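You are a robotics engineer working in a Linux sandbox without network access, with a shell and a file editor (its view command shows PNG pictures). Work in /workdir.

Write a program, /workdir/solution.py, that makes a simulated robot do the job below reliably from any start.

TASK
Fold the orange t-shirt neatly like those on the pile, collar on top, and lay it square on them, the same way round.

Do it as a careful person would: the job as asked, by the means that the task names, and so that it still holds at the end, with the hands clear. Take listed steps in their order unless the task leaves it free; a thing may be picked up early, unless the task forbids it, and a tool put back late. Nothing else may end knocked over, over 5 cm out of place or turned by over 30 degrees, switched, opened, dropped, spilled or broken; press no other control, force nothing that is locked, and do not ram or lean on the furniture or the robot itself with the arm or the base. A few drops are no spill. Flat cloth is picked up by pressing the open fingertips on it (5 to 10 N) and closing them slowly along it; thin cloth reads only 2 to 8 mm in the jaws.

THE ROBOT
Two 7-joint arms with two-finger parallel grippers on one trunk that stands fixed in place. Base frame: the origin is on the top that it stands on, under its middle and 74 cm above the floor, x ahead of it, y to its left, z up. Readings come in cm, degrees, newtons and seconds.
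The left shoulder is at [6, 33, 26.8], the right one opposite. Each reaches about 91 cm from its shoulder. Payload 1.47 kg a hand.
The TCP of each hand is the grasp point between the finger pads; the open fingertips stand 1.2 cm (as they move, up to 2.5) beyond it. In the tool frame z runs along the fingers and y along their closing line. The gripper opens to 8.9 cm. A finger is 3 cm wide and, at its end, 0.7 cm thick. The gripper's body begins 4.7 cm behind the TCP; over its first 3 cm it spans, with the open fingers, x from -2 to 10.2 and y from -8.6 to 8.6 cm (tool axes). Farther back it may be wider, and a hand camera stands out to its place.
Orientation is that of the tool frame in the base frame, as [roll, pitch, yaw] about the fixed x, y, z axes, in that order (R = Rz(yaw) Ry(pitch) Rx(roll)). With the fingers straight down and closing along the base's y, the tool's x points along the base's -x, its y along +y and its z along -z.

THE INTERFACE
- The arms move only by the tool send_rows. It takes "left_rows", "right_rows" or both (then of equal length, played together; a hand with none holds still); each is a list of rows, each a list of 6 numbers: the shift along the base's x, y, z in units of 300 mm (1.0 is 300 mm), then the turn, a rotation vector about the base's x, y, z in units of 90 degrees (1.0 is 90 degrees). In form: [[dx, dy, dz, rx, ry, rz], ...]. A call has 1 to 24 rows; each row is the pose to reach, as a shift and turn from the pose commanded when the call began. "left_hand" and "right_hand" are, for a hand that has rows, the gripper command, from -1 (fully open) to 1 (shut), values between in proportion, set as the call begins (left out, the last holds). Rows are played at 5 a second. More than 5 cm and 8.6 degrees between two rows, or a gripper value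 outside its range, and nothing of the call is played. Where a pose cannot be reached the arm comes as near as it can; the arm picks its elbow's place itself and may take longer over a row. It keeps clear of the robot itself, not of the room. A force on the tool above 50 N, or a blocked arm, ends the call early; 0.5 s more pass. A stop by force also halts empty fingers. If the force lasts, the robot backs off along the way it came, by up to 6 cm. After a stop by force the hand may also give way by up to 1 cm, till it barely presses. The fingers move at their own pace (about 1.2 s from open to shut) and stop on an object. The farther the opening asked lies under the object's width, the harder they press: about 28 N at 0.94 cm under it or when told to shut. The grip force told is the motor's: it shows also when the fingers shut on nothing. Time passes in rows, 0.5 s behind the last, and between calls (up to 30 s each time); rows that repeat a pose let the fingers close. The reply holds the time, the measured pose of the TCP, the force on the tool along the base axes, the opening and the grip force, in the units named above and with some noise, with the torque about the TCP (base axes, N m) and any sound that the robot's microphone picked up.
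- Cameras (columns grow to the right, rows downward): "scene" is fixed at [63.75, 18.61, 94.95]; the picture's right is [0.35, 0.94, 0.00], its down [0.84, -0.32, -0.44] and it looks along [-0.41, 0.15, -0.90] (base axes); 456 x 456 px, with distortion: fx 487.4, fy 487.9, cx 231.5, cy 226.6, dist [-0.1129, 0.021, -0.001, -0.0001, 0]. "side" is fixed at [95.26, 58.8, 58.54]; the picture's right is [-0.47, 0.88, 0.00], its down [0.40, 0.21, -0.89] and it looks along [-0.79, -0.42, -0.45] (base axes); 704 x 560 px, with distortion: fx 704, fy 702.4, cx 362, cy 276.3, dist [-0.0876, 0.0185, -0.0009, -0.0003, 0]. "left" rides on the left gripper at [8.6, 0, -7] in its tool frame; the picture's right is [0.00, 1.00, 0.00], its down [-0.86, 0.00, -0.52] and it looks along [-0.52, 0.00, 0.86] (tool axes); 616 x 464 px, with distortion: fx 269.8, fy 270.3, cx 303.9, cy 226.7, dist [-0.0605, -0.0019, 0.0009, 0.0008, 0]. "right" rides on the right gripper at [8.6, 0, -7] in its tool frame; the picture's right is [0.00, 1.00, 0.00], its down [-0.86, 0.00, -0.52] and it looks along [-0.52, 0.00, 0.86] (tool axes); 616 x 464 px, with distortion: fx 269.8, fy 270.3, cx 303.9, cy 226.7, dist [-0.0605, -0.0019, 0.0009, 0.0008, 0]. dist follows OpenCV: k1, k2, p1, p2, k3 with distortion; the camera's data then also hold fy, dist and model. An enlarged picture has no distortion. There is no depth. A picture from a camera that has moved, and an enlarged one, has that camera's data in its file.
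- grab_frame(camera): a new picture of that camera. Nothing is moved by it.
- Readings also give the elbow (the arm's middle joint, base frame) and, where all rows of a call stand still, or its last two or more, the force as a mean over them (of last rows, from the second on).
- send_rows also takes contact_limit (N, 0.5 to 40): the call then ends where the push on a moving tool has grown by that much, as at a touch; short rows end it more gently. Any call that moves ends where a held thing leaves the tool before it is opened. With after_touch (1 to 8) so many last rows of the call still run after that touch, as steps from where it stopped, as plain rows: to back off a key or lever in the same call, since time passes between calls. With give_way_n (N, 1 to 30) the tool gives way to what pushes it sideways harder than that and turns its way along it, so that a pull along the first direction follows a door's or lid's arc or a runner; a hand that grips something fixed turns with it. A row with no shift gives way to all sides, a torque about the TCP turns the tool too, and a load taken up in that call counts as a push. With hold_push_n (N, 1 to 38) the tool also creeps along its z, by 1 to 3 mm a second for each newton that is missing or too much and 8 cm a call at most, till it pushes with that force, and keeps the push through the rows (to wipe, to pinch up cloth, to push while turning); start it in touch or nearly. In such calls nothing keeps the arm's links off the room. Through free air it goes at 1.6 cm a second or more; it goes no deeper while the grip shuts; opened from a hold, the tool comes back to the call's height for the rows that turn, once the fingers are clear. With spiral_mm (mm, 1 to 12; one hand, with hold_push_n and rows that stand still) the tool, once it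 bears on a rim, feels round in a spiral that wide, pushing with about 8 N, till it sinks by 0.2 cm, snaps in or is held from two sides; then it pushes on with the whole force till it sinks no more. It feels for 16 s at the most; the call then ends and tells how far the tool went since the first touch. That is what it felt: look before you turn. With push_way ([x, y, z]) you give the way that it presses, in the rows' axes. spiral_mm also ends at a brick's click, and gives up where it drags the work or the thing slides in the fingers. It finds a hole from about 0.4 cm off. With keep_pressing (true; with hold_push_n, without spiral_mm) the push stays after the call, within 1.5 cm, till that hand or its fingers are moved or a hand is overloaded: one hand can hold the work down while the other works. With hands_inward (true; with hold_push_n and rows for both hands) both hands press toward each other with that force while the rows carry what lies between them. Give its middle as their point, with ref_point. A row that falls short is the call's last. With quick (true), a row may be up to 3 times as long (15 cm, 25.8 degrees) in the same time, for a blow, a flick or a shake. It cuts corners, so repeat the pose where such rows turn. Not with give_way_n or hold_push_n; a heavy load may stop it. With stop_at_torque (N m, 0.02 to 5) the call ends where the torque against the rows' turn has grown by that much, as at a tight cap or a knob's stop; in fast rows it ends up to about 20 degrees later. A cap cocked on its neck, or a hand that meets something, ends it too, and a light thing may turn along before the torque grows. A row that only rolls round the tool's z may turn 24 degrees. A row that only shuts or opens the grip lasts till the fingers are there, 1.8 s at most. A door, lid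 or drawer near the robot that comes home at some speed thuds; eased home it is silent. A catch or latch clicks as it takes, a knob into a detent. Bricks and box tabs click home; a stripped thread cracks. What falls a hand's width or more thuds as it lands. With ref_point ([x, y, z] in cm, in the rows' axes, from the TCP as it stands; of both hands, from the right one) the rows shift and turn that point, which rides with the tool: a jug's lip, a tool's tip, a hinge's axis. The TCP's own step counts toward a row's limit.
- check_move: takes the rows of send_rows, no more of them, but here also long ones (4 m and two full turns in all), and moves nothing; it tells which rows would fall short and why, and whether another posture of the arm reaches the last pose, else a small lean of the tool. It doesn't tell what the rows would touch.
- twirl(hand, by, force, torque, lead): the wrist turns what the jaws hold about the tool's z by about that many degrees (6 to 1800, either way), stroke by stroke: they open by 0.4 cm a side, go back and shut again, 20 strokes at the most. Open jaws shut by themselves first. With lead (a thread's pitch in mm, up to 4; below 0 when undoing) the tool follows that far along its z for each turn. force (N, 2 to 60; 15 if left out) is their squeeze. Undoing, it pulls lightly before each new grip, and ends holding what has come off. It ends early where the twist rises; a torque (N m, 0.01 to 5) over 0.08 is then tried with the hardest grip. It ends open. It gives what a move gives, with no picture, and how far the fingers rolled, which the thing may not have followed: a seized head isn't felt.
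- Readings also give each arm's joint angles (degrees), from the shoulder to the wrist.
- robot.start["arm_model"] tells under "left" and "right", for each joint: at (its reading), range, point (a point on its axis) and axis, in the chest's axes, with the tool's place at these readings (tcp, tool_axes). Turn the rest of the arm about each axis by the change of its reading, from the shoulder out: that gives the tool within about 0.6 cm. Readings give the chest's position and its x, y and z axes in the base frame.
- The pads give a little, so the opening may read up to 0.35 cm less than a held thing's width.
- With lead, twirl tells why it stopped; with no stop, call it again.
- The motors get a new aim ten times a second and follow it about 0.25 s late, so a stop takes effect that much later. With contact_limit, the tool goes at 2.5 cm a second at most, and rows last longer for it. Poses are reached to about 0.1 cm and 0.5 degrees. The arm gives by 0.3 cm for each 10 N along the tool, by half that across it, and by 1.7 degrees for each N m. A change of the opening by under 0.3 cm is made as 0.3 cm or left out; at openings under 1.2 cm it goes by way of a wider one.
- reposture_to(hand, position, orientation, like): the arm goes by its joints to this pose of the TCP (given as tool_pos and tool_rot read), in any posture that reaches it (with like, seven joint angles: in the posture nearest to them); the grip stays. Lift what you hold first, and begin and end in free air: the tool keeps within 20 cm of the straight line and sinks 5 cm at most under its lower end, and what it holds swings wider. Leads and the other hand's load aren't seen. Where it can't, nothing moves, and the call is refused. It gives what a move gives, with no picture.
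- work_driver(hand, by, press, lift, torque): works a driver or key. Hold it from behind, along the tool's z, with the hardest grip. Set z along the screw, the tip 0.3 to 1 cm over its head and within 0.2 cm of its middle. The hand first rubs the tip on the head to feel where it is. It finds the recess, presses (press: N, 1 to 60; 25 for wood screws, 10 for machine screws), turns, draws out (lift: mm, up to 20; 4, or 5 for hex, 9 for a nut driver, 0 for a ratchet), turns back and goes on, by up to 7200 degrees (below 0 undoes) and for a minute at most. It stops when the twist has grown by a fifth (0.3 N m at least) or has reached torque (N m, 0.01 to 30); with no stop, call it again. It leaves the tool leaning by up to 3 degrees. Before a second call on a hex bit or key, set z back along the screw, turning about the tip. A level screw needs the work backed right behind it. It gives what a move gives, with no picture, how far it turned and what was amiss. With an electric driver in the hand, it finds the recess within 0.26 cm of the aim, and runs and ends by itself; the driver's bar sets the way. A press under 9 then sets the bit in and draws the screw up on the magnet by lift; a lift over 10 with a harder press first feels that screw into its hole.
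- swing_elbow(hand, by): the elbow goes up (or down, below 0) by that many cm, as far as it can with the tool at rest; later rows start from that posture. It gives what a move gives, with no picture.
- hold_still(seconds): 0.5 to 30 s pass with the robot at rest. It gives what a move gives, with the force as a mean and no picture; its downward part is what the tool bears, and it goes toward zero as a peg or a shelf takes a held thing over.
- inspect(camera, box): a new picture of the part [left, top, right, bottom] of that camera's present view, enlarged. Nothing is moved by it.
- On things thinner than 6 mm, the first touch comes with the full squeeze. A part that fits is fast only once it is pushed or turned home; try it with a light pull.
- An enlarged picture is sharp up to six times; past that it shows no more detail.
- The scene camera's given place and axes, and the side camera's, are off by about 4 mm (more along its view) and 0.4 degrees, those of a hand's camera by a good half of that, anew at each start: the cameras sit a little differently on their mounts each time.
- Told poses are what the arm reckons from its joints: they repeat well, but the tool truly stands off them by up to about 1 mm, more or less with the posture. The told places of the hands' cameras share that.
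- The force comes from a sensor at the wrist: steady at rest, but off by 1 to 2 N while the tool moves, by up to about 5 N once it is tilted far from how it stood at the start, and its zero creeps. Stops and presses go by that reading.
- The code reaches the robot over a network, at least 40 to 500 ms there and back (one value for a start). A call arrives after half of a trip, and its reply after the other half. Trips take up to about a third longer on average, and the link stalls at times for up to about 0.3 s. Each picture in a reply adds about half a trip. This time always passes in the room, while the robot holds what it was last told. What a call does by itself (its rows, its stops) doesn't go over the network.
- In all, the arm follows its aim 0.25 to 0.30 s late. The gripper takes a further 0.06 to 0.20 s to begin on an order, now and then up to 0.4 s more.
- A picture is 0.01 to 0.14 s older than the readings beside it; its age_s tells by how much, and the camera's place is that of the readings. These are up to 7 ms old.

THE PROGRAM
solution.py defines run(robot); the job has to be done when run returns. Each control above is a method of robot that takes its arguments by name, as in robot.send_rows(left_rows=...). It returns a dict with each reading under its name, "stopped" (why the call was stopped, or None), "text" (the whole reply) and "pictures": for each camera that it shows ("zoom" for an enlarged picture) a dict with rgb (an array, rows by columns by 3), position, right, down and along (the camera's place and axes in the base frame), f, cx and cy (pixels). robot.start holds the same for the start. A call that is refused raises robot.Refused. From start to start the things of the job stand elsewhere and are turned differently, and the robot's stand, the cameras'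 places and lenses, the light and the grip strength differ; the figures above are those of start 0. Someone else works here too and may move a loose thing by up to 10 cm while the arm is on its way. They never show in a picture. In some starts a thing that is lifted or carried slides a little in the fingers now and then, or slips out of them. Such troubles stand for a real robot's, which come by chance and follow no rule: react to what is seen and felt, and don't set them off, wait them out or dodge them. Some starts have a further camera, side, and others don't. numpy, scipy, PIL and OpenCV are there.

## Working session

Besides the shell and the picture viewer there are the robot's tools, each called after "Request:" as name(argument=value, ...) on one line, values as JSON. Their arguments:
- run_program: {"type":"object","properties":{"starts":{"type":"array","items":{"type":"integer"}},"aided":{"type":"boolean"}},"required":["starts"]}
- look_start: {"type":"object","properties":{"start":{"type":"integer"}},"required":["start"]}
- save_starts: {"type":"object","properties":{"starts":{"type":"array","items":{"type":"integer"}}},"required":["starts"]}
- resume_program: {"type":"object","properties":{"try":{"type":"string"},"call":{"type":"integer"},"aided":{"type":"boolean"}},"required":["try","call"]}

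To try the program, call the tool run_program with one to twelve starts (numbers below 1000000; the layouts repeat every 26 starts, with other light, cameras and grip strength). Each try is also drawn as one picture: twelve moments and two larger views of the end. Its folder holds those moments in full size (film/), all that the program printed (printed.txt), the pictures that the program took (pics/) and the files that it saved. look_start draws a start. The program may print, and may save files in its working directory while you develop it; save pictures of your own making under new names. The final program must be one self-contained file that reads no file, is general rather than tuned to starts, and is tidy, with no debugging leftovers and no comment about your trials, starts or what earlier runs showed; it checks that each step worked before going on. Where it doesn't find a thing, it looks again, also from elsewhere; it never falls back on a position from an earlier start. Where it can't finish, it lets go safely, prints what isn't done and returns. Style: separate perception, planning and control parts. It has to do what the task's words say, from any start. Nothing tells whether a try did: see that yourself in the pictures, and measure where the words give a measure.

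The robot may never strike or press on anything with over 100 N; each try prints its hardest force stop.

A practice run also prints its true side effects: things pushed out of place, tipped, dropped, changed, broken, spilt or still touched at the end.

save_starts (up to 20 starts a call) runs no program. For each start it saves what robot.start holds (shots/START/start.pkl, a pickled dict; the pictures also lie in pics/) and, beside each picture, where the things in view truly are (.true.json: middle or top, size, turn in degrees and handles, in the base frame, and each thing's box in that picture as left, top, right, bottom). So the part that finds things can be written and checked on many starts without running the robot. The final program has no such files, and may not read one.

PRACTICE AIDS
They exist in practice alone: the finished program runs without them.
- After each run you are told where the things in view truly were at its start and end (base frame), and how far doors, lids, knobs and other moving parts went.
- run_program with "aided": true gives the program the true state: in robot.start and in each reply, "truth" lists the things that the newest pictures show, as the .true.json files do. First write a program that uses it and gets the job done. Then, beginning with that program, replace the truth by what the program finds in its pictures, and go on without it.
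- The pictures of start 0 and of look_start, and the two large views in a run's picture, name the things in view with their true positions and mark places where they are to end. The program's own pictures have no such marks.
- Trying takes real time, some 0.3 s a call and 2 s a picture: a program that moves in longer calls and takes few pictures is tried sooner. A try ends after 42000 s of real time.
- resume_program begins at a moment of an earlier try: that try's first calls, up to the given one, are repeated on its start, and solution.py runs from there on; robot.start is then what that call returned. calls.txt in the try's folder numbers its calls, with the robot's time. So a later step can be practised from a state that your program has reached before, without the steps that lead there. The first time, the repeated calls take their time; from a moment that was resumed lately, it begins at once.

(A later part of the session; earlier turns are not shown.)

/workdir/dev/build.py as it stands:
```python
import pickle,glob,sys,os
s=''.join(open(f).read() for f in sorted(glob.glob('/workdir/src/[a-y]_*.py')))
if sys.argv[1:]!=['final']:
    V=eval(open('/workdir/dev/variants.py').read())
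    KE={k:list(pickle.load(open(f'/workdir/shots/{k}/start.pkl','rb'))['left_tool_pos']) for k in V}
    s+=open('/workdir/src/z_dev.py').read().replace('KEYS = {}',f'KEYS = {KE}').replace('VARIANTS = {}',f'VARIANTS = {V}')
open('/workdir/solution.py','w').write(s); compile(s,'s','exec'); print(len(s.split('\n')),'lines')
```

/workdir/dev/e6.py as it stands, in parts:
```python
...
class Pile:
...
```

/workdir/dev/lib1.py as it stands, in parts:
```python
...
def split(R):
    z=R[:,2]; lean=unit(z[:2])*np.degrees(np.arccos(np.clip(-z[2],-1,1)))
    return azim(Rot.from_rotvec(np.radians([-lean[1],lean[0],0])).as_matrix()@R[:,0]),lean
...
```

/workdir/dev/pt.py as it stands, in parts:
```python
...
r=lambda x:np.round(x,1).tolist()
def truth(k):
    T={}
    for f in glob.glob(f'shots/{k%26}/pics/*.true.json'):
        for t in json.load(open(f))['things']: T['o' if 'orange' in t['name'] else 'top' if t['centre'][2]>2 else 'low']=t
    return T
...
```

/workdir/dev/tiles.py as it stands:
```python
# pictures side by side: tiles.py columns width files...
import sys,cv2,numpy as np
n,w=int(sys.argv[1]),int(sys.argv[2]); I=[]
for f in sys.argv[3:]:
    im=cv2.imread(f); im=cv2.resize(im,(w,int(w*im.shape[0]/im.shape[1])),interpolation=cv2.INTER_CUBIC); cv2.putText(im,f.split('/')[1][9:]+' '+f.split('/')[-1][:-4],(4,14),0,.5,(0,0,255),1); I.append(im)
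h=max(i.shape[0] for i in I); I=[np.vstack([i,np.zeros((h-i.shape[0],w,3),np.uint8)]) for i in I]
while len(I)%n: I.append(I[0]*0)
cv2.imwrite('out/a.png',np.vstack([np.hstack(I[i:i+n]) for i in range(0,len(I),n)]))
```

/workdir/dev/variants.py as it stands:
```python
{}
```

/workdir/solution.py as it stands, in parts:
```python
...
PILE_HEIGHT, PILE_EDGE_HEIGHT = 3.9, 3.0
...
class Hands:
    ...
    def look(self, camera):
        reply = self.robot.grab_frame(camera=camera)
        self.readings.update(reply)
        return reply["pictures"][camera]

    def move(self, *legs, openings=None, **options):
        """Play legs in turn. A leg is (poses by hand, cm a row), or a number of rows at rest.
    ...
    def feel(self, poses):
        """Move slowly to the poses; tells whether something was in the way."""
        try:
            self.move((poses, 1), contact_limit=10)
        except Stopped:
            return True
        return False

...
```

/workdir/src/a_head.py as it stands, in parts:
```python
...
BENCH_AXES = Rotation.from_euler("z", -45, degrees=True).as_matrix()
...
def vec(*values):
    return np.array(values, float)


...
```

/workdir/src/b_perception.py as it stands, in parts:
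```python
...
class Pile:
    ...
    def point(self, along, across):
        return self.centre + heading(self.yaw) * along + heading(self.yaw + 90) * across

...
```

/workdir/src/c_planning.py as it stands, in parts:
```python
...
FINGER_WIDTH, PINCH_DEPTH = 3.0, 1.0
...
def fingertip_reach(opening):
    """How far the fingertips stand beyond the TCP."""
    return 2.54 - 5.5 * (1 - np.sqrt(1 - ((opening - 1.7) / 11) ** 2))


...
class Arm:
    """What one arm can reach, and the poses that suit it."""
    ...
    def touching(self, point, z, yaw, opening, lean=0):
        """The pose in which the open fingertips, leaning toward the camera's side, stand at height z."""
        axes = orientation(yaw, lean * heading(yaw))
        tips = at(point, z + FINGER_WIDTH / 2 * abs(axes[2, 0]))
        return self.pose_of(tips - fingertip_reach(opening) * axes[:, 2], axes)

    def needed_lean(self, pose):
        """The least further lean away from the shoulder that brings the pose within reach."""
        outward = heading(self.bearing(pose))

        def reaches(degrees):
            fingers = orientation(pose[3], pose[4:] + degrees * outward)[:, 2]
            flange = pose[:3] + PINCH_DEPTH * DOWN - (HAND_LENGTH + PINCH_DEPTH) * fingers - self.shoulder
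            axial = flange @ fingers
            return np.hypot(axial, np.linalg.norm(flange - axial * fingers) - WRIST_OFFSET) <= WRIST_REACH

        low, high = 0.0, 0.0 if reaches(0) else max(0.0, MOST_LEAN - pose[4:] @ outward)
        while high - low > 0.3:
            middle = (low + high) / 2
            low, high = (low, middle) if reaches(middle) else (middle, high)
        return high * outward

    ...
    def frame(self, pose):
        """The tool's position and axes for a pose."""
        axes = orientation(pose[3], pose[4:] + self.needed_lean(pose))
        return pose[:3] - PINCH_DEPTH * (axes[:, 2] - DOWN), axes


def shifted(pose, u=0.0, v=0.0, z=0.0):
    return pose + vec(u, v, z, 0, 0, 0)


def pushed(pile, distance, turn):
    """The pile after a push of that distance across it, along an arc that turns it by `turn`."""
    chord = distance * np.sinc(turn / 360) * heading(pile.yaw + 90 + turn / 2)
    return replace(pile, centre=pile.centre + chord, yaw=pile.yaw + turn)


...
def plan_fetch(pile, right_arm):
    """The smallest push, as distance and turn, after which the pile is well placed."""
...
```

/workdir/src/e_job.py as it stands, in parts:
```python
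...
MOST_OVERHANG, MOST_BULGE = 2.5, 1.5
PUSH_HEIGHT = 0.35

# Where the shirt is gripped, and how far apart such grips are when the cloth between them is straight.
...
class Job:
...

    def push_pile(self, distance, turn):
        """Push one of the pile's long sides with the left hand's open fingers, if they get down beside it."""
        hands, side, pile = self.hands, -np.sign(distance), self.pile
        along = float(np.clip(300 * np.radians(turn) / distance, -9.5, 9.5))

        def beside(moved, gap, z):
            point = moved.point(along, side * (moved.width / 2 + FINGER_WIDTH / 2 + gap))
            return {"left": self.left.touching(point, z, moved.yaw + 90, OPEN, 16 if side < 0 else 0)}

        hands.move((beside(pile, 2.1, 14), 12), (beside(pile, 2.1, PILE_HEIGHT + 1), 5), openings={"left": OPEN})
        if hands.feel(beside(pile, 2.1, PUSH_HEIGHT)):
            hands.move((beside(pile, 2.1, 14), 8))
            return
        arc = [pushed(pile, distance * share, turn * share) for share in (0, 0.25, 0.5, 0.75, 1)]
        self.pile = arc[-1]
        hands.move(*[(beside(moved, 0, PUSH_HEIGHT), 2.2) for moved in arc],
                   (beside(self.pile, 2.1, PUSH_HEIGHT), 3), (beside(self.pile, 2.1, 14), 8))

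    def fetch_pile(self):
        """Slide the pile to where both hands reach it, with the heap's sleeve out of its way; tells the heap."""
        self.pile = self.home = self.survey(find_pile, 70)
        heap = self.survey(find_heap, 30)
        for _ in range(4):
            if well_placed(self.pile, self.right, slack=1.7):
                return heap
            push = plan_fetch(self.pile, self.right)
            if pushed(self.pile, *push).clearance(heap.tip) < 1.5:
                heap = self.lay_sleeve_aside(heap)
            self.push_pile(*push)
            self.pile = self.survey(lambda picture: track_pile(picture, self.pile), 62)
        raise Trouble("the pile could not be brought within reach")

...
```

View /workdir/runs/031_start29649/film.png

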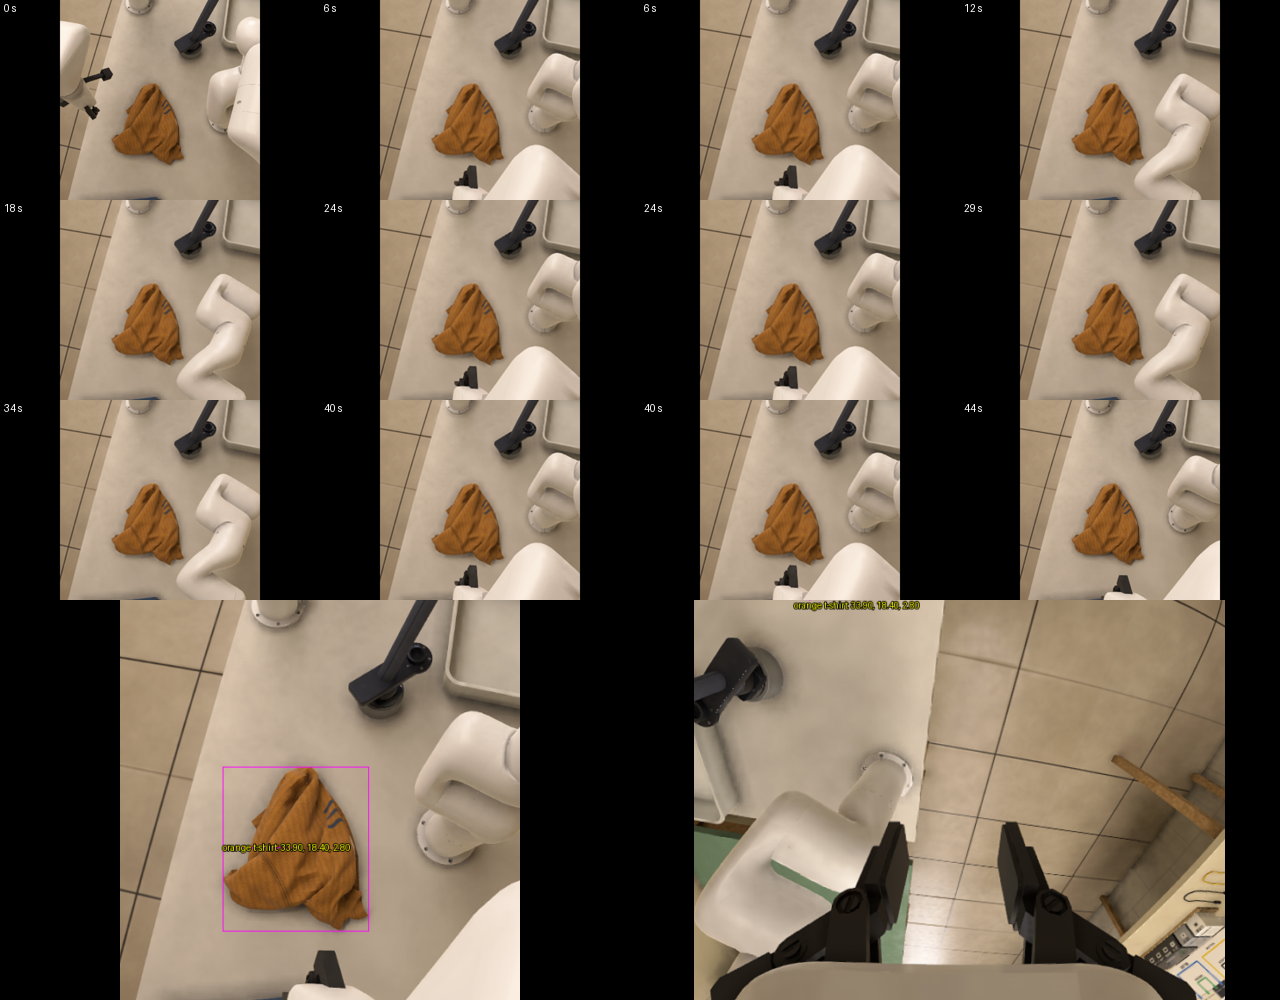

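```bash
cd /workdir; head -12 runs/031_start23400/calls.txt; for d in runs/01[0-9]_start9 ; do echo $d; grep -m14 "pile\|Pile\|plan" $d/log.txt | cut -c1-230; done; grep -h "feel" runs/0[12]*/log.txt | cut -c1-240 | sort -t'[' -k2 | head -70
```

```text
1 2.4 s send_rows
2 3.9 s send_rows
3 4.3 s grab_frame
4 5.6 s send_rows
5 6.0 s grab_frame
6 9.6 s send_rows
7 12.3 s send_rows
8 15.7 s send_rows
9 18.4 s send_rows
10 18.8 s grab_frame
11 21.0 s send_rows
12 21.4 s grab_frame
runs/010_start9
t=2.2 fetch_pile/survey | l [1.4,60.5,42.3] L12 off0.1 F[0.0,-0.3,-0.1] w8.87 el-22 | r [28.3,16.2,34.1] L0 off0.1 F[0.6,0.0,0.1] w8.87 el26 
t=3.5 fetch_pile/survey | l [4.9,59.1,48.8] L17 off0.1 F[0.2,-0.2,0.1] w8.87 el-22 | r [30.0,9.9,36.0] L0 off0.1 F[0.5,-0.2,0.0] w8.87 el23 
   > find_pile Pile [11.2, 80.5] 16.8 27.2x35.1
   > plan_fetch -11 -6
t=8.8 fetch_pile/push_pile | l [13.3,87.6,17.3] L1 off0.1 F[0.1,-0.1,0.8] w8.87 el-5 
t=10.4 fetch_pile/survey | l [4.9,59.1,48.8] L18 off0.1 F[0.1,0.0,-0.2] w8.87 el-23 | r [30.0,9.9,36.0] L0 off0.1 F[0.4,0.1,0.4] w8.87 el23 
   > track_pile Pile [14.6, 69.0] 13.7 27.2x35.1
t=84.5 lay_on_pile | l [9.2,29.6,23.6] L8 off0.0 F[6.8,0.1,-0.8] w0.49 el-33 | r [28.7,27.2,23.4] L6 off0.0 F[-6.0,-1.1,-0.7] w0.59 el25 stopped in row 15 (left hand): the force on the tool passed its limit at 83 N (the readings a
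runs/011_start9
t=2.1 fetch_pile/survey | l [1.4,60.5,42.3] L12 off0.1 F[0.0,-0.3,0.0] w8.87 el-21 | r [28.3,16.2,34.2] L0 off0.1 F[0.5,0.2,0.3] w8.87 el26 
t=3.3 fetch_pile/survey | l [4.9,59.1,48.8] L17 off0.0 F[-0.1,-0.1,0.2] w8.87 el-22 | r [30.0,9.9,36.0] L0 off0.1 F[0.4,-0.4,0.6] w8.87 el23 
   > find_pile Pile [11.2, 80.5] 16.8 27.2x35.2
   > plan_fetch -11 -6
t=9.4 fetch_pile/push_pile | l [13.3,87.5,17.1] L1 off0.1 F[-0.1,0.1,0.2] w8.87 el-5 
t=11.0 fetch_pile/survey | l [4.8,59.1,48.6] L17 off0.2 F[0.1,0.4,-0.1] w8.87 el-23 | r [29.9,10.0,36.0] L0 off0.1 F[0.6,0.1,0.1] w8.87 el23 
   > track_pile Pile [14.6, 69.0] 13.8 27.2x35.2
t=93.3 lay_on_pile | l [8.1,37.5,44.5] L0 off0.1 F[-0.3,-0.1,-0.9] w0.4 el-25 | r [31.5,37.6,44.5] L7 off0.1 F[0.4,0.3,0.0] w0.36 el35 
t=97.7 lay_on_pile | l [-5.1,76.0,44.5] L0 off0.1 F[-0.1,-0.2,-0.7] w0.4 el-16 | r [0.3,53.6,44.4] L46 off0.0 F[0.4,0.4,-0.3] w0.32 el26 
   > track_pile Pile [14.9, 69.3] 14.0 27.2x35.2
t=103.7 lay_on_pile | l [27.7,84.3,7.9] L10 off0.1 F[-1.1,-0.2,0.5] w0.36 el-1 | r [33.2,62.0,7.9] L32 off0.1 F[-0.1,-0.5,0.7] w0.32 el36 
t=107.8 lay_on_pile/release | l [12.8,68.0,36.8] L17 off0.0 F[-0.3,-0.0,-0.1] w4.52 el-17 | r [29.9,10.0,36.0] L0 off0.1 F[0.5,0.1,-0.1] w4.45 el12 
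   > plan_return 11.7 2.7
t=114.1 return_pile/push_pile | l [18.2,63.7,17.2] L16 off0.1 F[-0.6,-0.1,-0.4] w8.87 el-13 
runs/014_start9
pile (1.8, 64.4)
pile (4.5, 61)
runs/016_start9
   > find_pile Pile [11.2, 80.5] 16.8 27.2x35.1
runs/017_start9
t=2.2 fetch_pile/go_high | l [1.6,60.5,42.3] L12 F[-0.1,-0.0,-0.1] w8.87 el-21 j7 8 | r [36.0,9.1,34.2] L0 F[0.4,0.1,0.3] w8.87 el24 j7 -64 
t=3.6 fetch_pile/go_high | l [5.2,59.2,48.8] L17 F[0.1,0.4,-0.2] w8.87 el-22 j7 -49 | r [41.0,-0.1,36.0] L0 F[0.6,0.1,-0.2] w8.87 el18 j7 -43 
   > find_pile Pile [11.2, 80.5] 16.7 27.2x35.2
   > plan_fetch -13 -6
t=9.2 fetch_pile/push_pile | l [13.4,85.7,15.2] L0 F[0.0,-0.4,0.3] w8.87 el-5 j7 34 
t=11.7 fetch_pile/go_high | l [5.2,59.3,48.7] L17 F[-0.2,-0.2,0.0] w8.87 el-23 j7 -48 | r [41.0,-0.1,36.0] L0 F[0.4,0.1,-0.1] w8.87 el18 j7 -43 
   > track_pile Pile [15.0, 67.1] 13.8 27.2x35.2
t=90.7 lay_on_pile | l [11.8,36.4,39.7] L0 F[0.2,-0.1,-1.0] w0.76 el-25 j7 152 | r [25.0,36.8,39.5] L32 F[0.1,0.5,-0.3] w0.68 el37 j7 -87 
t=94.6 lay_on_pile | l [-4.5,69.3,39.7] L0 F[0.1,-0.5,-0.9] w0.76 el-19 j7 34 | r [-1.2,56.6,39.5] L48 F[-0.0,0.1,-0.7] w0.68 el22 j7 19 
   > track_pile Pile [15.2, 67.4] 13.4 27.2x35.2
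t=99.3 lay_on_pile | l [28.5,77.6,7.9] L14 F[-1.6,-1.1,2.5] w0.76 el1 j7 66 | r [31.7,65.0,7.9] L56 F[-3.0,-0.4,3.5] w0.72 el39 j7 -35 
t=103.3 lay_on_pile/release | l [16.4,61.0,41.2] L15 F[-0.1,-0.5,0.2] w3.89 el-16 j7 67 | r [41.1,-0.3,35.7] L0 F[0.6,0.1,0.0] w3.89 el37 j7 -11 
t=12.0 fetch_pile/push_pile/feel | l [-0.5,98.6,1.7] L9 F[-0.1,0.1,1.5] w8.89 el-8 j7 6 
t=12.2 fetch_pile/push_pile/feel | l [-0.6,98.7,1.7] L9 F[-0.4,-0.0,1.5] w8.89 el-8 j7 5 
t=9.4 fetch_pile/push_pile/feel | l [-1.7,91.5,1.6] L0 F[-0.0,0.1,0.1] w8.88 el-7 j7 -0 
t=22.1 fetch_pile/push_pile/feel | l [-2.7,81.5,1.6] L0 F[-0.1,0.2,0.1] w8.89 el-7 j7 25 
t=10.5 fetch_pile/push_pile/feel | l [-3.5,100.2,1.5] L11 F[-0.1,-0.4,0.0] w8.89 el-11 j7 -7 
t=11.4 fetch_pile/push_pile/feel | l [-3.7,98.7,1.7] L7 F[0.1,0.0,3.3] w8.92 el-10 j7 24 
t=11.5 fetch_pile/push_pile/feel | l [0.1,91.9,1.6] L0 F[0.1,-0.1,0.1] w8.89 el-13 j7 30 
t=24.9 push_pile/feel | l [10.3,47.3,2.8] L16 F[-0.4,-1.0,5.0] w8.97 el-14 j7 115 stopped in row 5 (left hand): the force on the tool changed by as much as was asked; the commanded pose now lies on the row's line, as far along as th
t=116.5 return_pile/push_pile/feel | l [10.6,48.0,1.9] L16 F[0.1,0.4,0.0] w8.85 el-9 j7 93 
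t=25.3 fetch_pile/push_pile/feel | l [10.8,93.0,1.8] L5 F[-0.1,0.4,0.1] w8.88 el-10 j7 40 
t=33.7 push_pile/feel | l [10.9,45.7,2.9] L16 F[-0.1,-0.8,3.9] w8.96 el-13 j7 119 stopped in row 5 (left hand): the force on the tool changed by as much as was asked; the commanded pose now lies on the row's line, as far along as th
t=8.6 fetch_pile/push_pile/feel | l [14.1,33.9,1.9] L16 F[0.4,-0.1,-0.4] w8.88 el-12 j7 126 
t=10.6 fetch_pile/push_pile/feel | l [14.3,33.2,1.9] L16 F[0.3,-0.1,0.1] w8.88 el-12 j7 126 
t=11.9 fetch_pile/push_pile/feel | l [14.4,34.2,1.9] L16 F[-1.2,0.6,0.3] w8.87 el-12 j7 128 
t=22.4 push_pile/feel | l [14.7,48.9,3.0] L16 F[-0.5,-1.3,5.3] w8.92 el-11 j7 120 stopped in row 5 (left hand): the force on the tool changed by as much as was asked; the commanded pose now lies on the row's line, as far along as th
t=137.8 return_pile/push_pile/feel | l [14.9,48.4,2.0] L16 F[0.7,0.3,0.5] w8.87 el-10 j7 115 
t=128.1 return_pile/push_pile/feel | l [15.8,48.6,1.8] L16 F[-0.4,-0.1,-0.6] w8.83 el-9 j7 110 
t=110.6 return_pile/push_pile/feel | l [16.4,48.4,2.0] L16 F[0.3,-0.1,0.3] w8.88 el-9 j7 110 
t=103.8 return_pile/push_pile/feel | l [17.8,50.1,1.8] L16 F[-0.1,0.1,-0.1] w8.88 el-8 j7 110 
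t=12.9 fetch_pile/push_pile/feel | l [2.8,95.3,1.9] L4 F[-0.1,-0.0,0.2] w8.89 el-7 j7 8 
t=14.2 fetch_pile/push_pile/feel | l [3.6,94.0,1.6] L2 F[-0.2,0.1,0.1] w8.88 el-8 j7 4 
t=10.9 fetch_pile/push_pile/feel | l [3.8,98.0,1.6] L11 F[-0.1,-0.9,1.1] w8.89 el-7 j7 -1 
t=12.4 fetch_pile/push_pile/feel | l [4.3,98.9,1.7] L13 F[0.5,0.8,1.3] w8.88 el-8 j7 0 
t=32.3 push_pile/feel | l [4.9,44.9,2.3] L16 F[2.1,-0.1,9.7] w9.01 el-15 j7 112 
t=11.7 fetch_pile/push_pile/feel | l [4.9,92.6,2.0] L0 F[0.0,0.0,0.1] w8.88 el-8 j7 8 
t=9.8 fetch_pile/push_pile/feel | l [5.0,92.6,1.6] L0 F[0.1,0.1,0.2] w8.88 el-8 j7 8 
t=12.3 fetch_pile/push_pile/feel | l [5.2,99.8,1.8] L16 F[0.1,0.6,1.4] w8.89 el-7 j7 -2 
t=112.0 return_pile/push_pile/feel | l [5.8,45.8,1.9] L17 F[0.0,0.0,-0.1] w8.88 el-15 j7 119 
t=22.6 fetch_pile/push_pile/feel | l [6.3,83.4,1.6] L0 F[0.0,-0.1,0.1] w8.89 el-3 j7 28 
t=133.7 return_pile/push_pile/feel | l [7.3,79.3,1.5] L1 F[-0.1,-0.0,-0.2] w8.87 el-8 j7 39 
t=113.7 return_pile/push_pile/feel | l [7.9,47.1,1.8] L17 F[-0.1,-0.1,-0.2] w8.89 el-13 j7 116 
t=21.7 fetch_pile/push_pile/feel | l [7.9,94.7,1.5] L7 F[0.2,0.2,0.3] w8.88 el-9 j7 20 
t=26.2 push_pile/feel | l [8.1,46.0,2.5] L16 F[-1.1,0.1,4.8] w8.95 el-15 j7 115 stopped in row 5 (left hand): the force on the tool changed by as much as was asked; the commanded pose now lies on the row's line, as far along as th
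t=23.4 push_pile/feel | l [8.1,46.5,2.8] L16 F[-1.1,-0.6,5.7] w8.92 el-13 j7 96 stopped in row 5 (left hand): the force on the tool changed by as much as was asked; the commanded pose now lies on the row's line, as far along as th
t=24.4 push_pile/feel | l [8.3,47.4,2.7] L16 F[-0.1,-0.2,5.9] w8.93 el-15 j7 113 stopped in row 5 (left hand): the force on the tool changed by as much as was asked; the commanded pose now lies on the row's line, as far along as th
t=19.0 push_pile/feel | l [8.3,79.0,1.6] L0 F[-0.1,0.4,0.6] w8.88 el-6 j7 36 
t=24.2 fetch_pile/push_pile/feel | l [8.6,94.1,1.5] L6 F[0.1,0.4,0.3] w8.87 el-9 j7 27 
t=23.0 push_pile/feel | l [9.0,47.5,2.6] L16 F[-0.7,-0.8,4.7] w8.96 el-14 j7 116 stopped in row 5 (left hand): the force on the tool changed by as much as was asked; the commanded pose now lies on the row's line, as far along as th
t=9.1 fetch_pile/push_pile/feel | l [9.1,95.1,1.8] L8 F[0.1,-0.6,3.2] w8.88 el-7 j7 33 
t=12.1 fetch_pile/push_pile/feel | l [9.2,93.8,1.6] L6 F[0.5,0.2,0.8] w8.88 el-6 j7 28 
t=21.6 push_pile/feel | l [9.8,79.4,1.6] L0 F[0.1,0.0,-0.1] w8.88 el-1 j7 19 
t=12.5 fetch_pile/push_pile/feel | l [9.9,96.6,1.9] L12 F[0.2,-0.5,2.8] w8.88 el-6 j7 22 
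```

```bash
cd /workdir; cat > dev/dip.py <<'E'
import sys; sys.path.insert(0,'dev')
from pt import *
exec(open('src/c_planning.py').read())
OPEN=8.9; L=Arm(BENCH_AXES.T@vec(6,33,26.8)); R=Arm(BENCH_AXES.T@vec(6,-33,26.8))
def low(pose):
    p,a=L.frame(pose); return p[2]+a[2,2]*fingertip_reach(OPEN)-abs(a[2,:2])@vec(1.5,OPEN/2+.35), p[2]+a[2,2]*fingertip_reach(OPEN)-abs(a[2,0])*1.5+abs(a[2,1])*(OPEN/2+.35)
def pose(P,d,t):
    al=float(np.clip(300*np.radians(t)/d,-9.5,9.5)); return L.touching(P.point(al,P.width/2+3.6),.35,P.yaw+90,OPEN,0)
O=[]
for d in sorted(glob.glob('runs/0[12]*')):
    try: T=open(d+'/log.txt').read()
    except: continue
    m=re.search(r'find_pile Pile \[([-\d.]+), ([-\d.]+)\] ([-\d.]+)',T); q=re.search(r'plan_fetch (-\d+) (-?\d+)',T); f=re.search(r'fetch_pile/push_pile/feel \| l (\S+) (L\d+) F\[\S+,\S+,(\S+)\]',T)
    if m and q and f:
        P=Pile(vec(float(m[1]),float(m[2])),float(m[3]),27.3,35.2); p=pose(P,int(q[1]),int(q[2])); O.append((round(low(p)[0],2),d[5:],r(p[:3]),f[1],f[2],'Fz',f[3]))
for o in sorted(O): print(*o)
print('layouts')
for k in range(26):
    t=truth(k).get('top')
    if not t: continue
    P=Pile((BENCH_AXES.T@t['centre'])[:2],t['yaw']-45,27.3,35.2); d,tn=plan_fetch(P,R)
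    if d<0: p=pose(P,d,tn); print(k,d,tn,r(p[:2]),'lean',r(np.linalg.norm(L.needed_lean(p))),'tips',np.round(low(p),2))
E
python3 dev/dip.py
```

```text
-0.39 023_start827 [9.8, 96.3, 1.5] [9.9,96.6,1.9] L12 Fz 2.8
-0.23 023_start193 [9.1, 95.0, 1.5] [9.1,95.1,1.8] L8 Fz 3.2
-0.18 023_start1323 [5.1, 99.5, 1.5] [5.2,99.8,1.8] L16 Fz 1.4
-0.12 022_start10 [-3.6, 98.4, 1.5] [-3.7,98.7,1.7] L7 Fz 3.3
-0.1 022_start23 [4.3, 98.9, 1.5] [4.3,98.9,1.7] L13 Fz 1.3
-0.05 022_start14 [-0.6, 98.4, 1.5] [-0.6,98.7,1.7] L9 Fz 1.5
-0.05 028_start14 [-0.4, 98.4, 1.5] [-0.5,98.6,1.7] L9 Fz 1.5
-0.01 022_start16 [3.8, 97.6, 1.5] [3.8,98.0,1.6] L11 Fz 1.1
-0.01 023_start539 [9.2, 93.7, 1.5] [9.2,93.8,1.6] L6 Fz 0.8
0.02 023_start7825 [8.6, 94.1, 1.5] [8.6,94.1,1.5] L6 Fz 0.3
0.02 028_start4180 [10.7, 92.8, 1.5] [10.8,93.0,1.8] L5 Fz 0.1
0.02 028_start5224 [7.9, 94.7, 1.5] [7.9,94.7,1.5] L7 Fz 0.3
0.07 022_start17 [-3.5, 100.0, 1.5] [-3.5,100.2,1.5] L11 Fz 0.0
0.21 022_start22 [2.8, 94.9, 1.5] [2.8,95.3,1.9] L4 Fz 0.2
0.29 022_start3 [3.6, 94.1, 1.5] [3.6,94.0,1.6] L2 Fz 0.1
0.35 022_start18 [5.0, 92.7, 1.5] [4.9,92.6,2.0] L0 Fz 0.1
0.35 023_start112 [0.1, 92.0, 1.5] [0.1,91.9,1.6] L0 Fz 0.1
0.35 023_start301 [-1.9, 91.6, 1.5] [-1.7,91.5,1.6] L0 Fz 0.1
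0.35 028_start18 [5.0, 92.7, 1.5] [5.0,92.6,1.6] L0 Fz 0.2
layouts
0 -16 12 [3.2, 99.1] lean 12.4 tips [-0.29  0.39]
1 -11 0 [6.2, 94.5] lean 4.6 tips [0.04 0.46]
3 -10 21 [3.4, 94.5] lean 2.3 tips [0.26 0.32]
4 -17 -6 [-2.3, 97.8] lean 6.2 tips [-0.08  0.52]
5 -5 6 [1.3, 87.4] lean 0.0 tips [0.35 0.35]
6 -10 15 [3.9, 93.6] lean 0.8 tips [0.31 0.35]
7 -8 18 [-0.8, 89.8] lean 0.0 tips [0.35 0.35]
8 -11 3 [0.9, 92.3] lean 0.0 tips [0.35 0.35]
9 -14 -6 [8.3, 97.8] lean 13.7 tips [-0.63  0.78]
10 -17 -6 [-3.3, 98.4] lean 7.0 tips [-0.12  0.52]
11 -11 -3 [8.6, 94.5] lean 6.7 tips [-0.12  0.54]
13 -13 3 [-3.7, 93.7] lean 0.0 tips [0.35 0.35]
14 -16 15 [-1.3, 98.4] lean 8.0 tips [-0.02  0.32]
15 -9 15 [-1.8, 91.4] lean 0.0 tips [0.35 0.35]
16 -13 21 [4.7, 97.1] lean 9.0 tips [0.   0.24]
17 -17 30 [-3.9, 99.4] lean 9.0 tips [0.12 0.12]
18 -9 18 [4.8, 92.8] lean 0.0 tips [0.35 0.35]
19 -10 0 [8.7, 93.1] lean 3.9 tips [0.09 0.44]
20 -9 0 [10.7, 92.5] lean 4.1 tips [0.07 0.45]
21 -12 3 [9.6, 95.6] lean 9.8 tips [-0.26  0.52]
22 -12 12 [3.6, 94.7] lean 2.8 tips [0.21 0.35]
23 -15 24 [4.3, 99.0] lean 13.1 tips [-0.12  0.15]
24 -11 15 [6.3, 95.0] lean 5.7 tips [0.07 0.34]
```

```bash
cd /workdir; python3 - <<'E'
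def sub(f,a,b):
    s=open(f).read(); assert s.count(a)==1,(f,a); open(f,'w').write(s.replace(a,b))
sub('src/c_planning.py','''    def needed_lean(self, pose):''','''    def kept_above(self, pose, z, opening):
        """The pose, raised where leaning for reach would dip a corner of the open fingertips under height z."""
        position, axes = self.frame(pose)
        corner = vec(FINGER_WIDTH, opening, 0) / 2 * -np.sign(axes[2]) + vec(0, 0, fingertip_reach(opening))
        return shifted(pose, z=max(0.0, z - position[2] - axes[2] @ corner))

    def needed_lean(self, pose):''')
s=open('src/e_job.py').read()
old=s[s.index('    def push_pile('):s.index('    def fetch_pile(')]
new='''    def push_pile(self, distance, turn):
        """Push one of the pile's long sides with the left hand's open fingers, if they get down beside it."""
        hands, side, pile = self.hands, -np.sign(distance), self.pile
        along = float(np.clip(300 * np.radians(turn) / distance, -9.5, 9.5))

        def beside(moved, gap, z):
            point = moved.point(along, side * (moved.width / 2 + FINGER_WIDTH / 2 + gap))
            pose = self.left.touching(point, z, moved.yaw + 90, OPEN, 16 if side < 0 else 0)
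            return {"left": self.left.kept_above(pose, z, OPEN)}

        for gap, height in PUSH_PLACES:
            hands.move((beside(pile, gap, 14), 12), (beside(pile, gap, PILE_HEIGHT + 1), 5), openings={"left": OPEN})
            if not hands.feel(beside(pile, gap, height)):
                arc = [pushed(pile, distance * share, turn * share) for share in (0, 0.25, 0.5, 0.75, 1)]
                self.pile = arc[-1]
                hands.move(*[(beside(moved, 0, height), 2.2) for moved in arc], (beside(self.pile, gap, height), 3))
                break
        hands.move((beside(self.pile, gap, 14), 8))

'''
sub('src/e_job.py',old,new)
sub('src/e_job.py','PUSH_HEIGHT = 0.35\n','PUSH_PLACES = (2.1, 0.35), (3.6, 0.7)  # how far from the pile and how high over the bench the fingers come down\n')
E
python3 dev/build.py; cat >> solution.py <<'E'

def _do(job):
    job.fetch_pile(); job.hands.look('left')
Job.do = _do
E
cat > /tmp/q.py <<'E'
exec(open('dev/dip.py').read().split('O=[]')[0])
for k in (9,0,21,5):
    t=truth(k)['top']; P=Pile((BENCH_AXES.T@t['centre'])[:2],t['yaw']-45,27.3,35.2); d,tn=plan_fetch(P,R); p=pose(P,d,tn); q=L.kept_above(p,.35,OPEN); print(k,r(p),r(q),np.round(low(q),2))
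p=L.touching(vec(10,48),.35,100,OPEN,16); print(p-L.kept_above(p,.35,OPEN))
E
python3 /tmp/q.py
```

```text
1049 lines
9 [8.3, 97.8, 1.5, 107.0, 0.0, 0.0] [8.3, 97.8, 2.5, 107.0, 0.0, 0.0] [0.3 1.7]
0 [3.2, 99.1, 1.5, 92.0, 0.0, 0.0] [3.2, 99.1, 2.2, 92.0, 0.0, 0.0] [0.33 1.01]
21 [9.6, 95.6, 1.5, 96.0, 0.0, 0.0] [9.6, 95.6, 2.1, 96.0, 0.0, 0.0] [0.32 1.11]
5 [1.3, 87.4, 1.5, 98.0, 0.0, 0.0] [1.3, 87.4, 1.5, 98.0, 0.0, 0.0] [0.35 0.35]
[0. 0. 0. 0. 0. 0.]
```

Request:
run_program(starts=[29649,0,21,4], aided=true)

```text
start 29649: the program ran to its end; ended at 18 s after 12 calls; force stops 0; side effects: ts pile was pushed out of place; picture: runs/032_start29649/film.png
truly, at the start (base frame, cm): orange t-shirt middle [33.9, 18.4, 2.8], its own corners (two of the hem, then the upper outer ends) [[43.8, 18.8, 0.1], [35.3, 26.8, 1.8], [48.7, 16.4, 0.1], [21.7, 8.8, 0.1]], the middle of its top edge [28.7, 33.6, 1.3], 18% lying open; folded t-shirt middle [64.9, 49.1, 2.9], turned 62.0 degrees; folded t-shirt middle [64.0, 50.4, 0.9], turned 59.0 degrees
truly, at the end (base frame, cm): orange t-shirt middle [33.9, 18.4, 2.8], its own corners (two of the hem, then the upper outer ends) [[43.8, 18.8, 0.1], [35.3, 26.8, 1.8], [48.7, 16.4, 0.1], [21.7, 8.8, 0.1]], the middle of its top edge [28.7, 33.5, 1.3], 18% lying open
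Not done: the shirt is not folded on the pile; the pile is not back in its place

start 0: the program ran to its end; ended at 16 s after 12 calls; force stops 0; side effects: ts pile was pushed out of place; picture: runs/032_start0/film.png
truly, at the start (base frame, cm): orange t-shirt middle [34.5, 21.6, 2.8], its own corners (two of the hem, then the upper outer ends) [[44.0, 19.1, 0.1], [38.3, 29.2, 1.8], [48.1, 15.4, 0.1], [20.0, 16.0, 0.1]], the middle of its top edge [33.9, 37.6, 1.3], 18% lying open; folded t-shirt middle [63.4, 52.5, 2.9], turned 47.0 degrees; folded t-shirt middle [62.5, 54.2, 0.9], turned 44.0 degrees
truly, at the end (base frame, cm): orange t-shirt middle [34.3, 21.1, 2.9], its own corners (two of the hem, then the upper outer ends) [[44.0, 19.1, 0.1], [37.4, 27.5, 1.9], [48.1, 15.4, 0.1], [20.0, 16.0, 0.1]], the middle of its top edge [33.2, 34.0, 2.8], 16% lying open
Not done: the shirt is not folded on the pile; the pile is not back in its place

start 21: the program ran to its end; ended at 18 s after 12 calls; force stops 0; side effects: ts pile was pushed out of place; picture: runs/032_start21/film.png
truly, at the start (base frame, cm): orange t-shirt middle [33.7, 19.7, 2.8], its own corners (two of the hem, then the upper outer ends) [[43.3, 21.6, 0.1], [33.7, 28.1, 1.8], [48.6, 20.1, 0.1], [23.2, 8.1, 0.1]], the middle of its top edge [26.0, 33.7, 1.3], 18% lying open; folded t-shirt middle [64.5, 46.6, 2.9], turned 51.0 degrees; folded t-shirt middle [63.3, 47.7, 0.9], turned 48.0 degrees
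truly, at the end (base frame, cm): orange t-shirt middle [33.7, 19.7, 2.8], its own corners (two of the hem, then the upper outer ends) [[43.3, 21.6, 0.1], [33.7, 28.1, 1.8], [48.6, 20.1, 0.1], [23.2, 8.2, 0.1]], the middle of its top edge [26.0, 33.7, 1.3], 18% lying open
Not done: the shirt is not folded on the pile; the pile is not back in its place

start 4: the program ran to its end; ended at 22 s after 12 calls; force stops 0; side effects: ts pile was pushed out of place; picture: runs/032_start4/film.png
truly, at the start (base frame, cm): orange t-shirt middle [39.0, 18.2, 2.8], its own corners (two of the hem, then the upper outer ends) [[48.6, 16.3, 0.1], [42.3, 26.0, 1.8], [53.0, 12.8, 0.1], [24.9, 11.6, 0.1]], the middle of its top edge [37.4, 34.1, 1.3], 18% lying open; folded t-shirt middle [59.1, 55.6, 2.9], turned 67.0 degrees; folded t-shirt middle [58.5, 57.1, 0.9], turned 64.0 degrees
truly, at the end (base frame, cm): orange t-shirt middle [38.8, 17.8, 2.9], its own corners (two of the hem, then the upper outer ends) [[48.6, 16.3, 0.1], [41.8, 25.1, 1.9], [53.0, 12.8, 0.1], [24.9, 11.6, 0.1]], the middle of its top edge [36.3, 30.9, 2.8], 16% lying open
Not done: the shirt is not folded on the pile; the pile is not back in its place
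```

```bash
cd /workdir; for k in 29649 0 21 4; do echo == $k; cat runs/032_start$k/log.txt | grep -v survey | sed 's/own .* size None//' | cut -c1-220; done; python3 dev/tiles.py 4 460 $(for k in 29649 0 21 4; do ls runs/032_start$k/pics/*_left.png | tail -1; done)
```

```text
== 29649
   look left  
   > find_pile Pile [11.9, 81.0] 16.5 27.4x35.2
   look left  
   > find_heap Heap [10.1, 37.6] tip [24.0, 46.2] side 13
   > plan_fetch -15 -6
t=8.5 fetch_pile/push_pile | l [9.0,98.3,7.5] L15 F[0.2,-0.1,1.7] w8.88 el-9 j7 38 
t=10.9 fetch_pile/push_pile/feel | l [9.0,98.1,2.6] L15 F[0.1,0.1,0.4] w8.88 el-8 j7 38 
t=13.7 fetch_pile/push_pile | l [14.3,83.7,1.5] L0 F[-0.2,-0.2,0.1] w8.88 el-6 j7 42 
t=15.6 fetch_pile/push_pile | l [14.3,83.7,15.1] L0 F[0.1,0.1,0.0] w8.88 el-7 j7 41 
   look left  
   > track_pile Pile [15.9, 66.2] 12.9 27.4x35.2
   look left  
real 20
== 0
   look left  
   > find_pile Pile [8.0, 81.9] 1.4 27.2x34.7
   look left  
   > find_heap Heap [8.0, 40.5] tip [23.5, 44.4] side -3
   > plan_fetch -16 12
t=6.8 fetch_pile/push_pile | l [3.7,99.1,7.0] L13 F[-0.1,-0.0,1.2] w8.88 el-9 j7 14 
t=9.3 fetch_pile/push_pile/feel | l [3.6,99.1,2.2] L13 F[-0.3,0.1,0.0] w8.88 el-9 j7 14 
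t=12.1 fetch_pile/push_pile | l [2.3,81.8,1.5] L0 F[0.1,-0.1,0.0] w8.88 el-8 j7 26 
t=13.9 fetch_pile/push_pile | l [2.3,81.9,15.1] L0 F[-0.0,0.1,-0.1] w8.88 el-10 j7 29 
   look left  
   > track_pile Pile [11.0, 65.9] 15.5 27.2x34.7
   look left  
real 32
== 21
   look left  
   > find_pile Pile [13.3, 78.7] 5.3 27.6x35.5
   look left  
   > find_heap Heap [8.7, 37.5] tip [21.1, 48.8] side 22
   > plan_fetch -12 6
t=8.1 fetch_pile/push_pile | l [9.1,95.9,7.0] L10 F[0.2,-0.2,1.7] w8.87 el-8 j7 25 
t=10.5 fetch_pile/push_pile/feel | l [9.0,95.8,2.1] L10 F[0.1,-0.2,0.4] w8.87 el-7 j7 25 
t=13.2 fetch_pile/push_pile | l [9.0,83.3,1.5] L0 F[-0.1,-0.1,0.0] w8.87 el-7 j7 35 
t=15.0 fetch_pile/push_pile | l [9.1,83.3,15.2] L0 F[-0.4,-0.1,0.3] w8.87 el-9 j7 36 
   look left  
   > track_pile Pile [15.7, 66.7] 13.3 27.6x35.5
   look left  
real 20
== 4
   look left  
   > find_pile Pile [3.2, 81.5] 21.3 27.6x35.4
   look left  
   > find_heap Heap [13.7, 40.7] tip [29.8, 46.7] side 1
   > plan_fetch -17 -6
t=10.2 fetch_pile/push_pile | l [-1.4,98.3,6.4] L8 F[-0.5,-0.2,-0.9] w8.87 el-11 j7 31 
t=12.9 fetch_pile/push_pile/feel | l [-1.5,98.4,2.1] L8 F[-0.8,-0.1,0.0] w8.87 el-11 j7 31 
t=15.9 fetch_pile/push_pile | l [5.7,82.6,1.5] L0 F[-0.4,-0.1,-0.4] w8.87 el-7 j7 34 
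t=18.1 fetch_pile/push_pile | l [5.8,82.6,15.1] L0 F[-0.1,0.1,-0.1] w8.87 el-10 j7 36 
   look left  
   > track_pile Pile [9.1, 65.4] 17.5 27.6x35.4
   look left  
real 35
```

View /workdir/out/a.png

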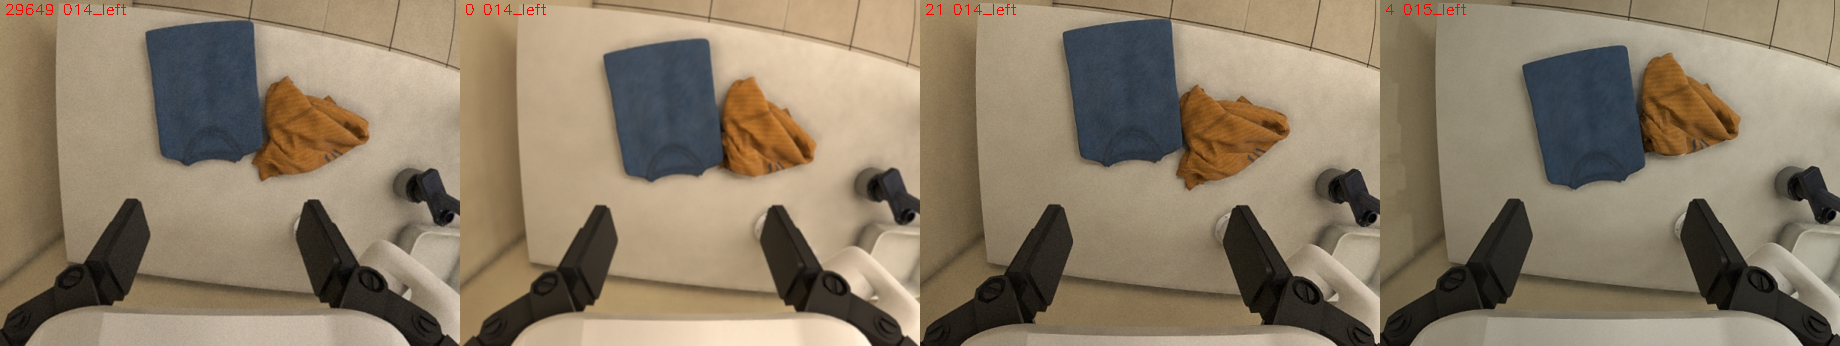

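```bash
cd /workdir; python3 dev/build.py final; awk 'length>120' solution.py | wc -l; rm -rf src_r33; cp -r src src_r33; cp solution.py dev/sol_r33_final.py; diff dev/sol_r30_final.py solution.py
```

```text
970 lines
0
426a427,432
>     def kept_above(self, pose, z, opening):
>         """The pose, raised where leaning for reach would dip a corner of the open fingertips under height z."""
>         position, axes = self.frame(pose)
>         corner = vec(FINGER_WIDTH, opening, 0) / 2 * -np.sign(axes[2]) + vec(0, 0, fingertip_reach(opening))
>         return shifted(pose, z=max(0.0, z - position[2] - axes[2] @ corner))
> 
657c663
< PUSH_HEIGHT = 0.35
---
> PUSH_PLACES = (2.1, 0.35), (3.6, 0.7)  # how far from the pile and how high over the bench the fingers come down
745c751,752
<             return {"left": self.left.touching(point, z, moved.yaw + 90, OPEN, 16 if side < 0 else 0)}
---
>             pose = self.left.touching(point, z, moved.yaw + 90, OPEN, 16 if side < 0 else 0)
>             return {"left": self.left.kept_above(pose, z, OPEN)}
747,754c754,761
<         hands.move((beside(pile, 2.1, 14), 12), (beside(pile, 2.1, PILE_HEIGHT + 1), 5), openings={"left": OPEN})
<         if hands.feel(beside(pile, 2.1, PUSH_HEIGHT)):
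<             hands.move((beside(pile, 2.1, 14), 8))
<             return
<         arc = [pushed(pile, distance * share, turn * share) for share in (0, 0.25, 0.5, 0.75, 1)]
<         self.pile = arc[-1]
<         hands.move(*[(beside(moved, 0, PUSH_HEIGHT), 2.2) for moved in arc],
<                    (beside(self.pile, 2.1, PUSH_HEIGHT), 3), (beside(self.pile, 2.1, 14), 8))
---
>         for gap, height in PUSH_PLACES:
>             hands.move((beside(pile, gap, 14), 12), (beside(pile, gap, PILE_HEIGHT + 1), 5), openings={"left": OPEN})
>             if not hands.feel(beside(pile, gap, height)):
>                 arc = [pushed(pile, distance * share, turn * share) for share in (0, 0.25, 0.5, 0.75, 1)]
>                 self.pile = arc[-1]
>                 hands.move(*[(beside(moved, 0, height), 2.2) for moved in arc], (beside(self.pile, gap, height), 3))
>                 break
>         hands.move((beside(self.pile, gap, 14), 8))
```

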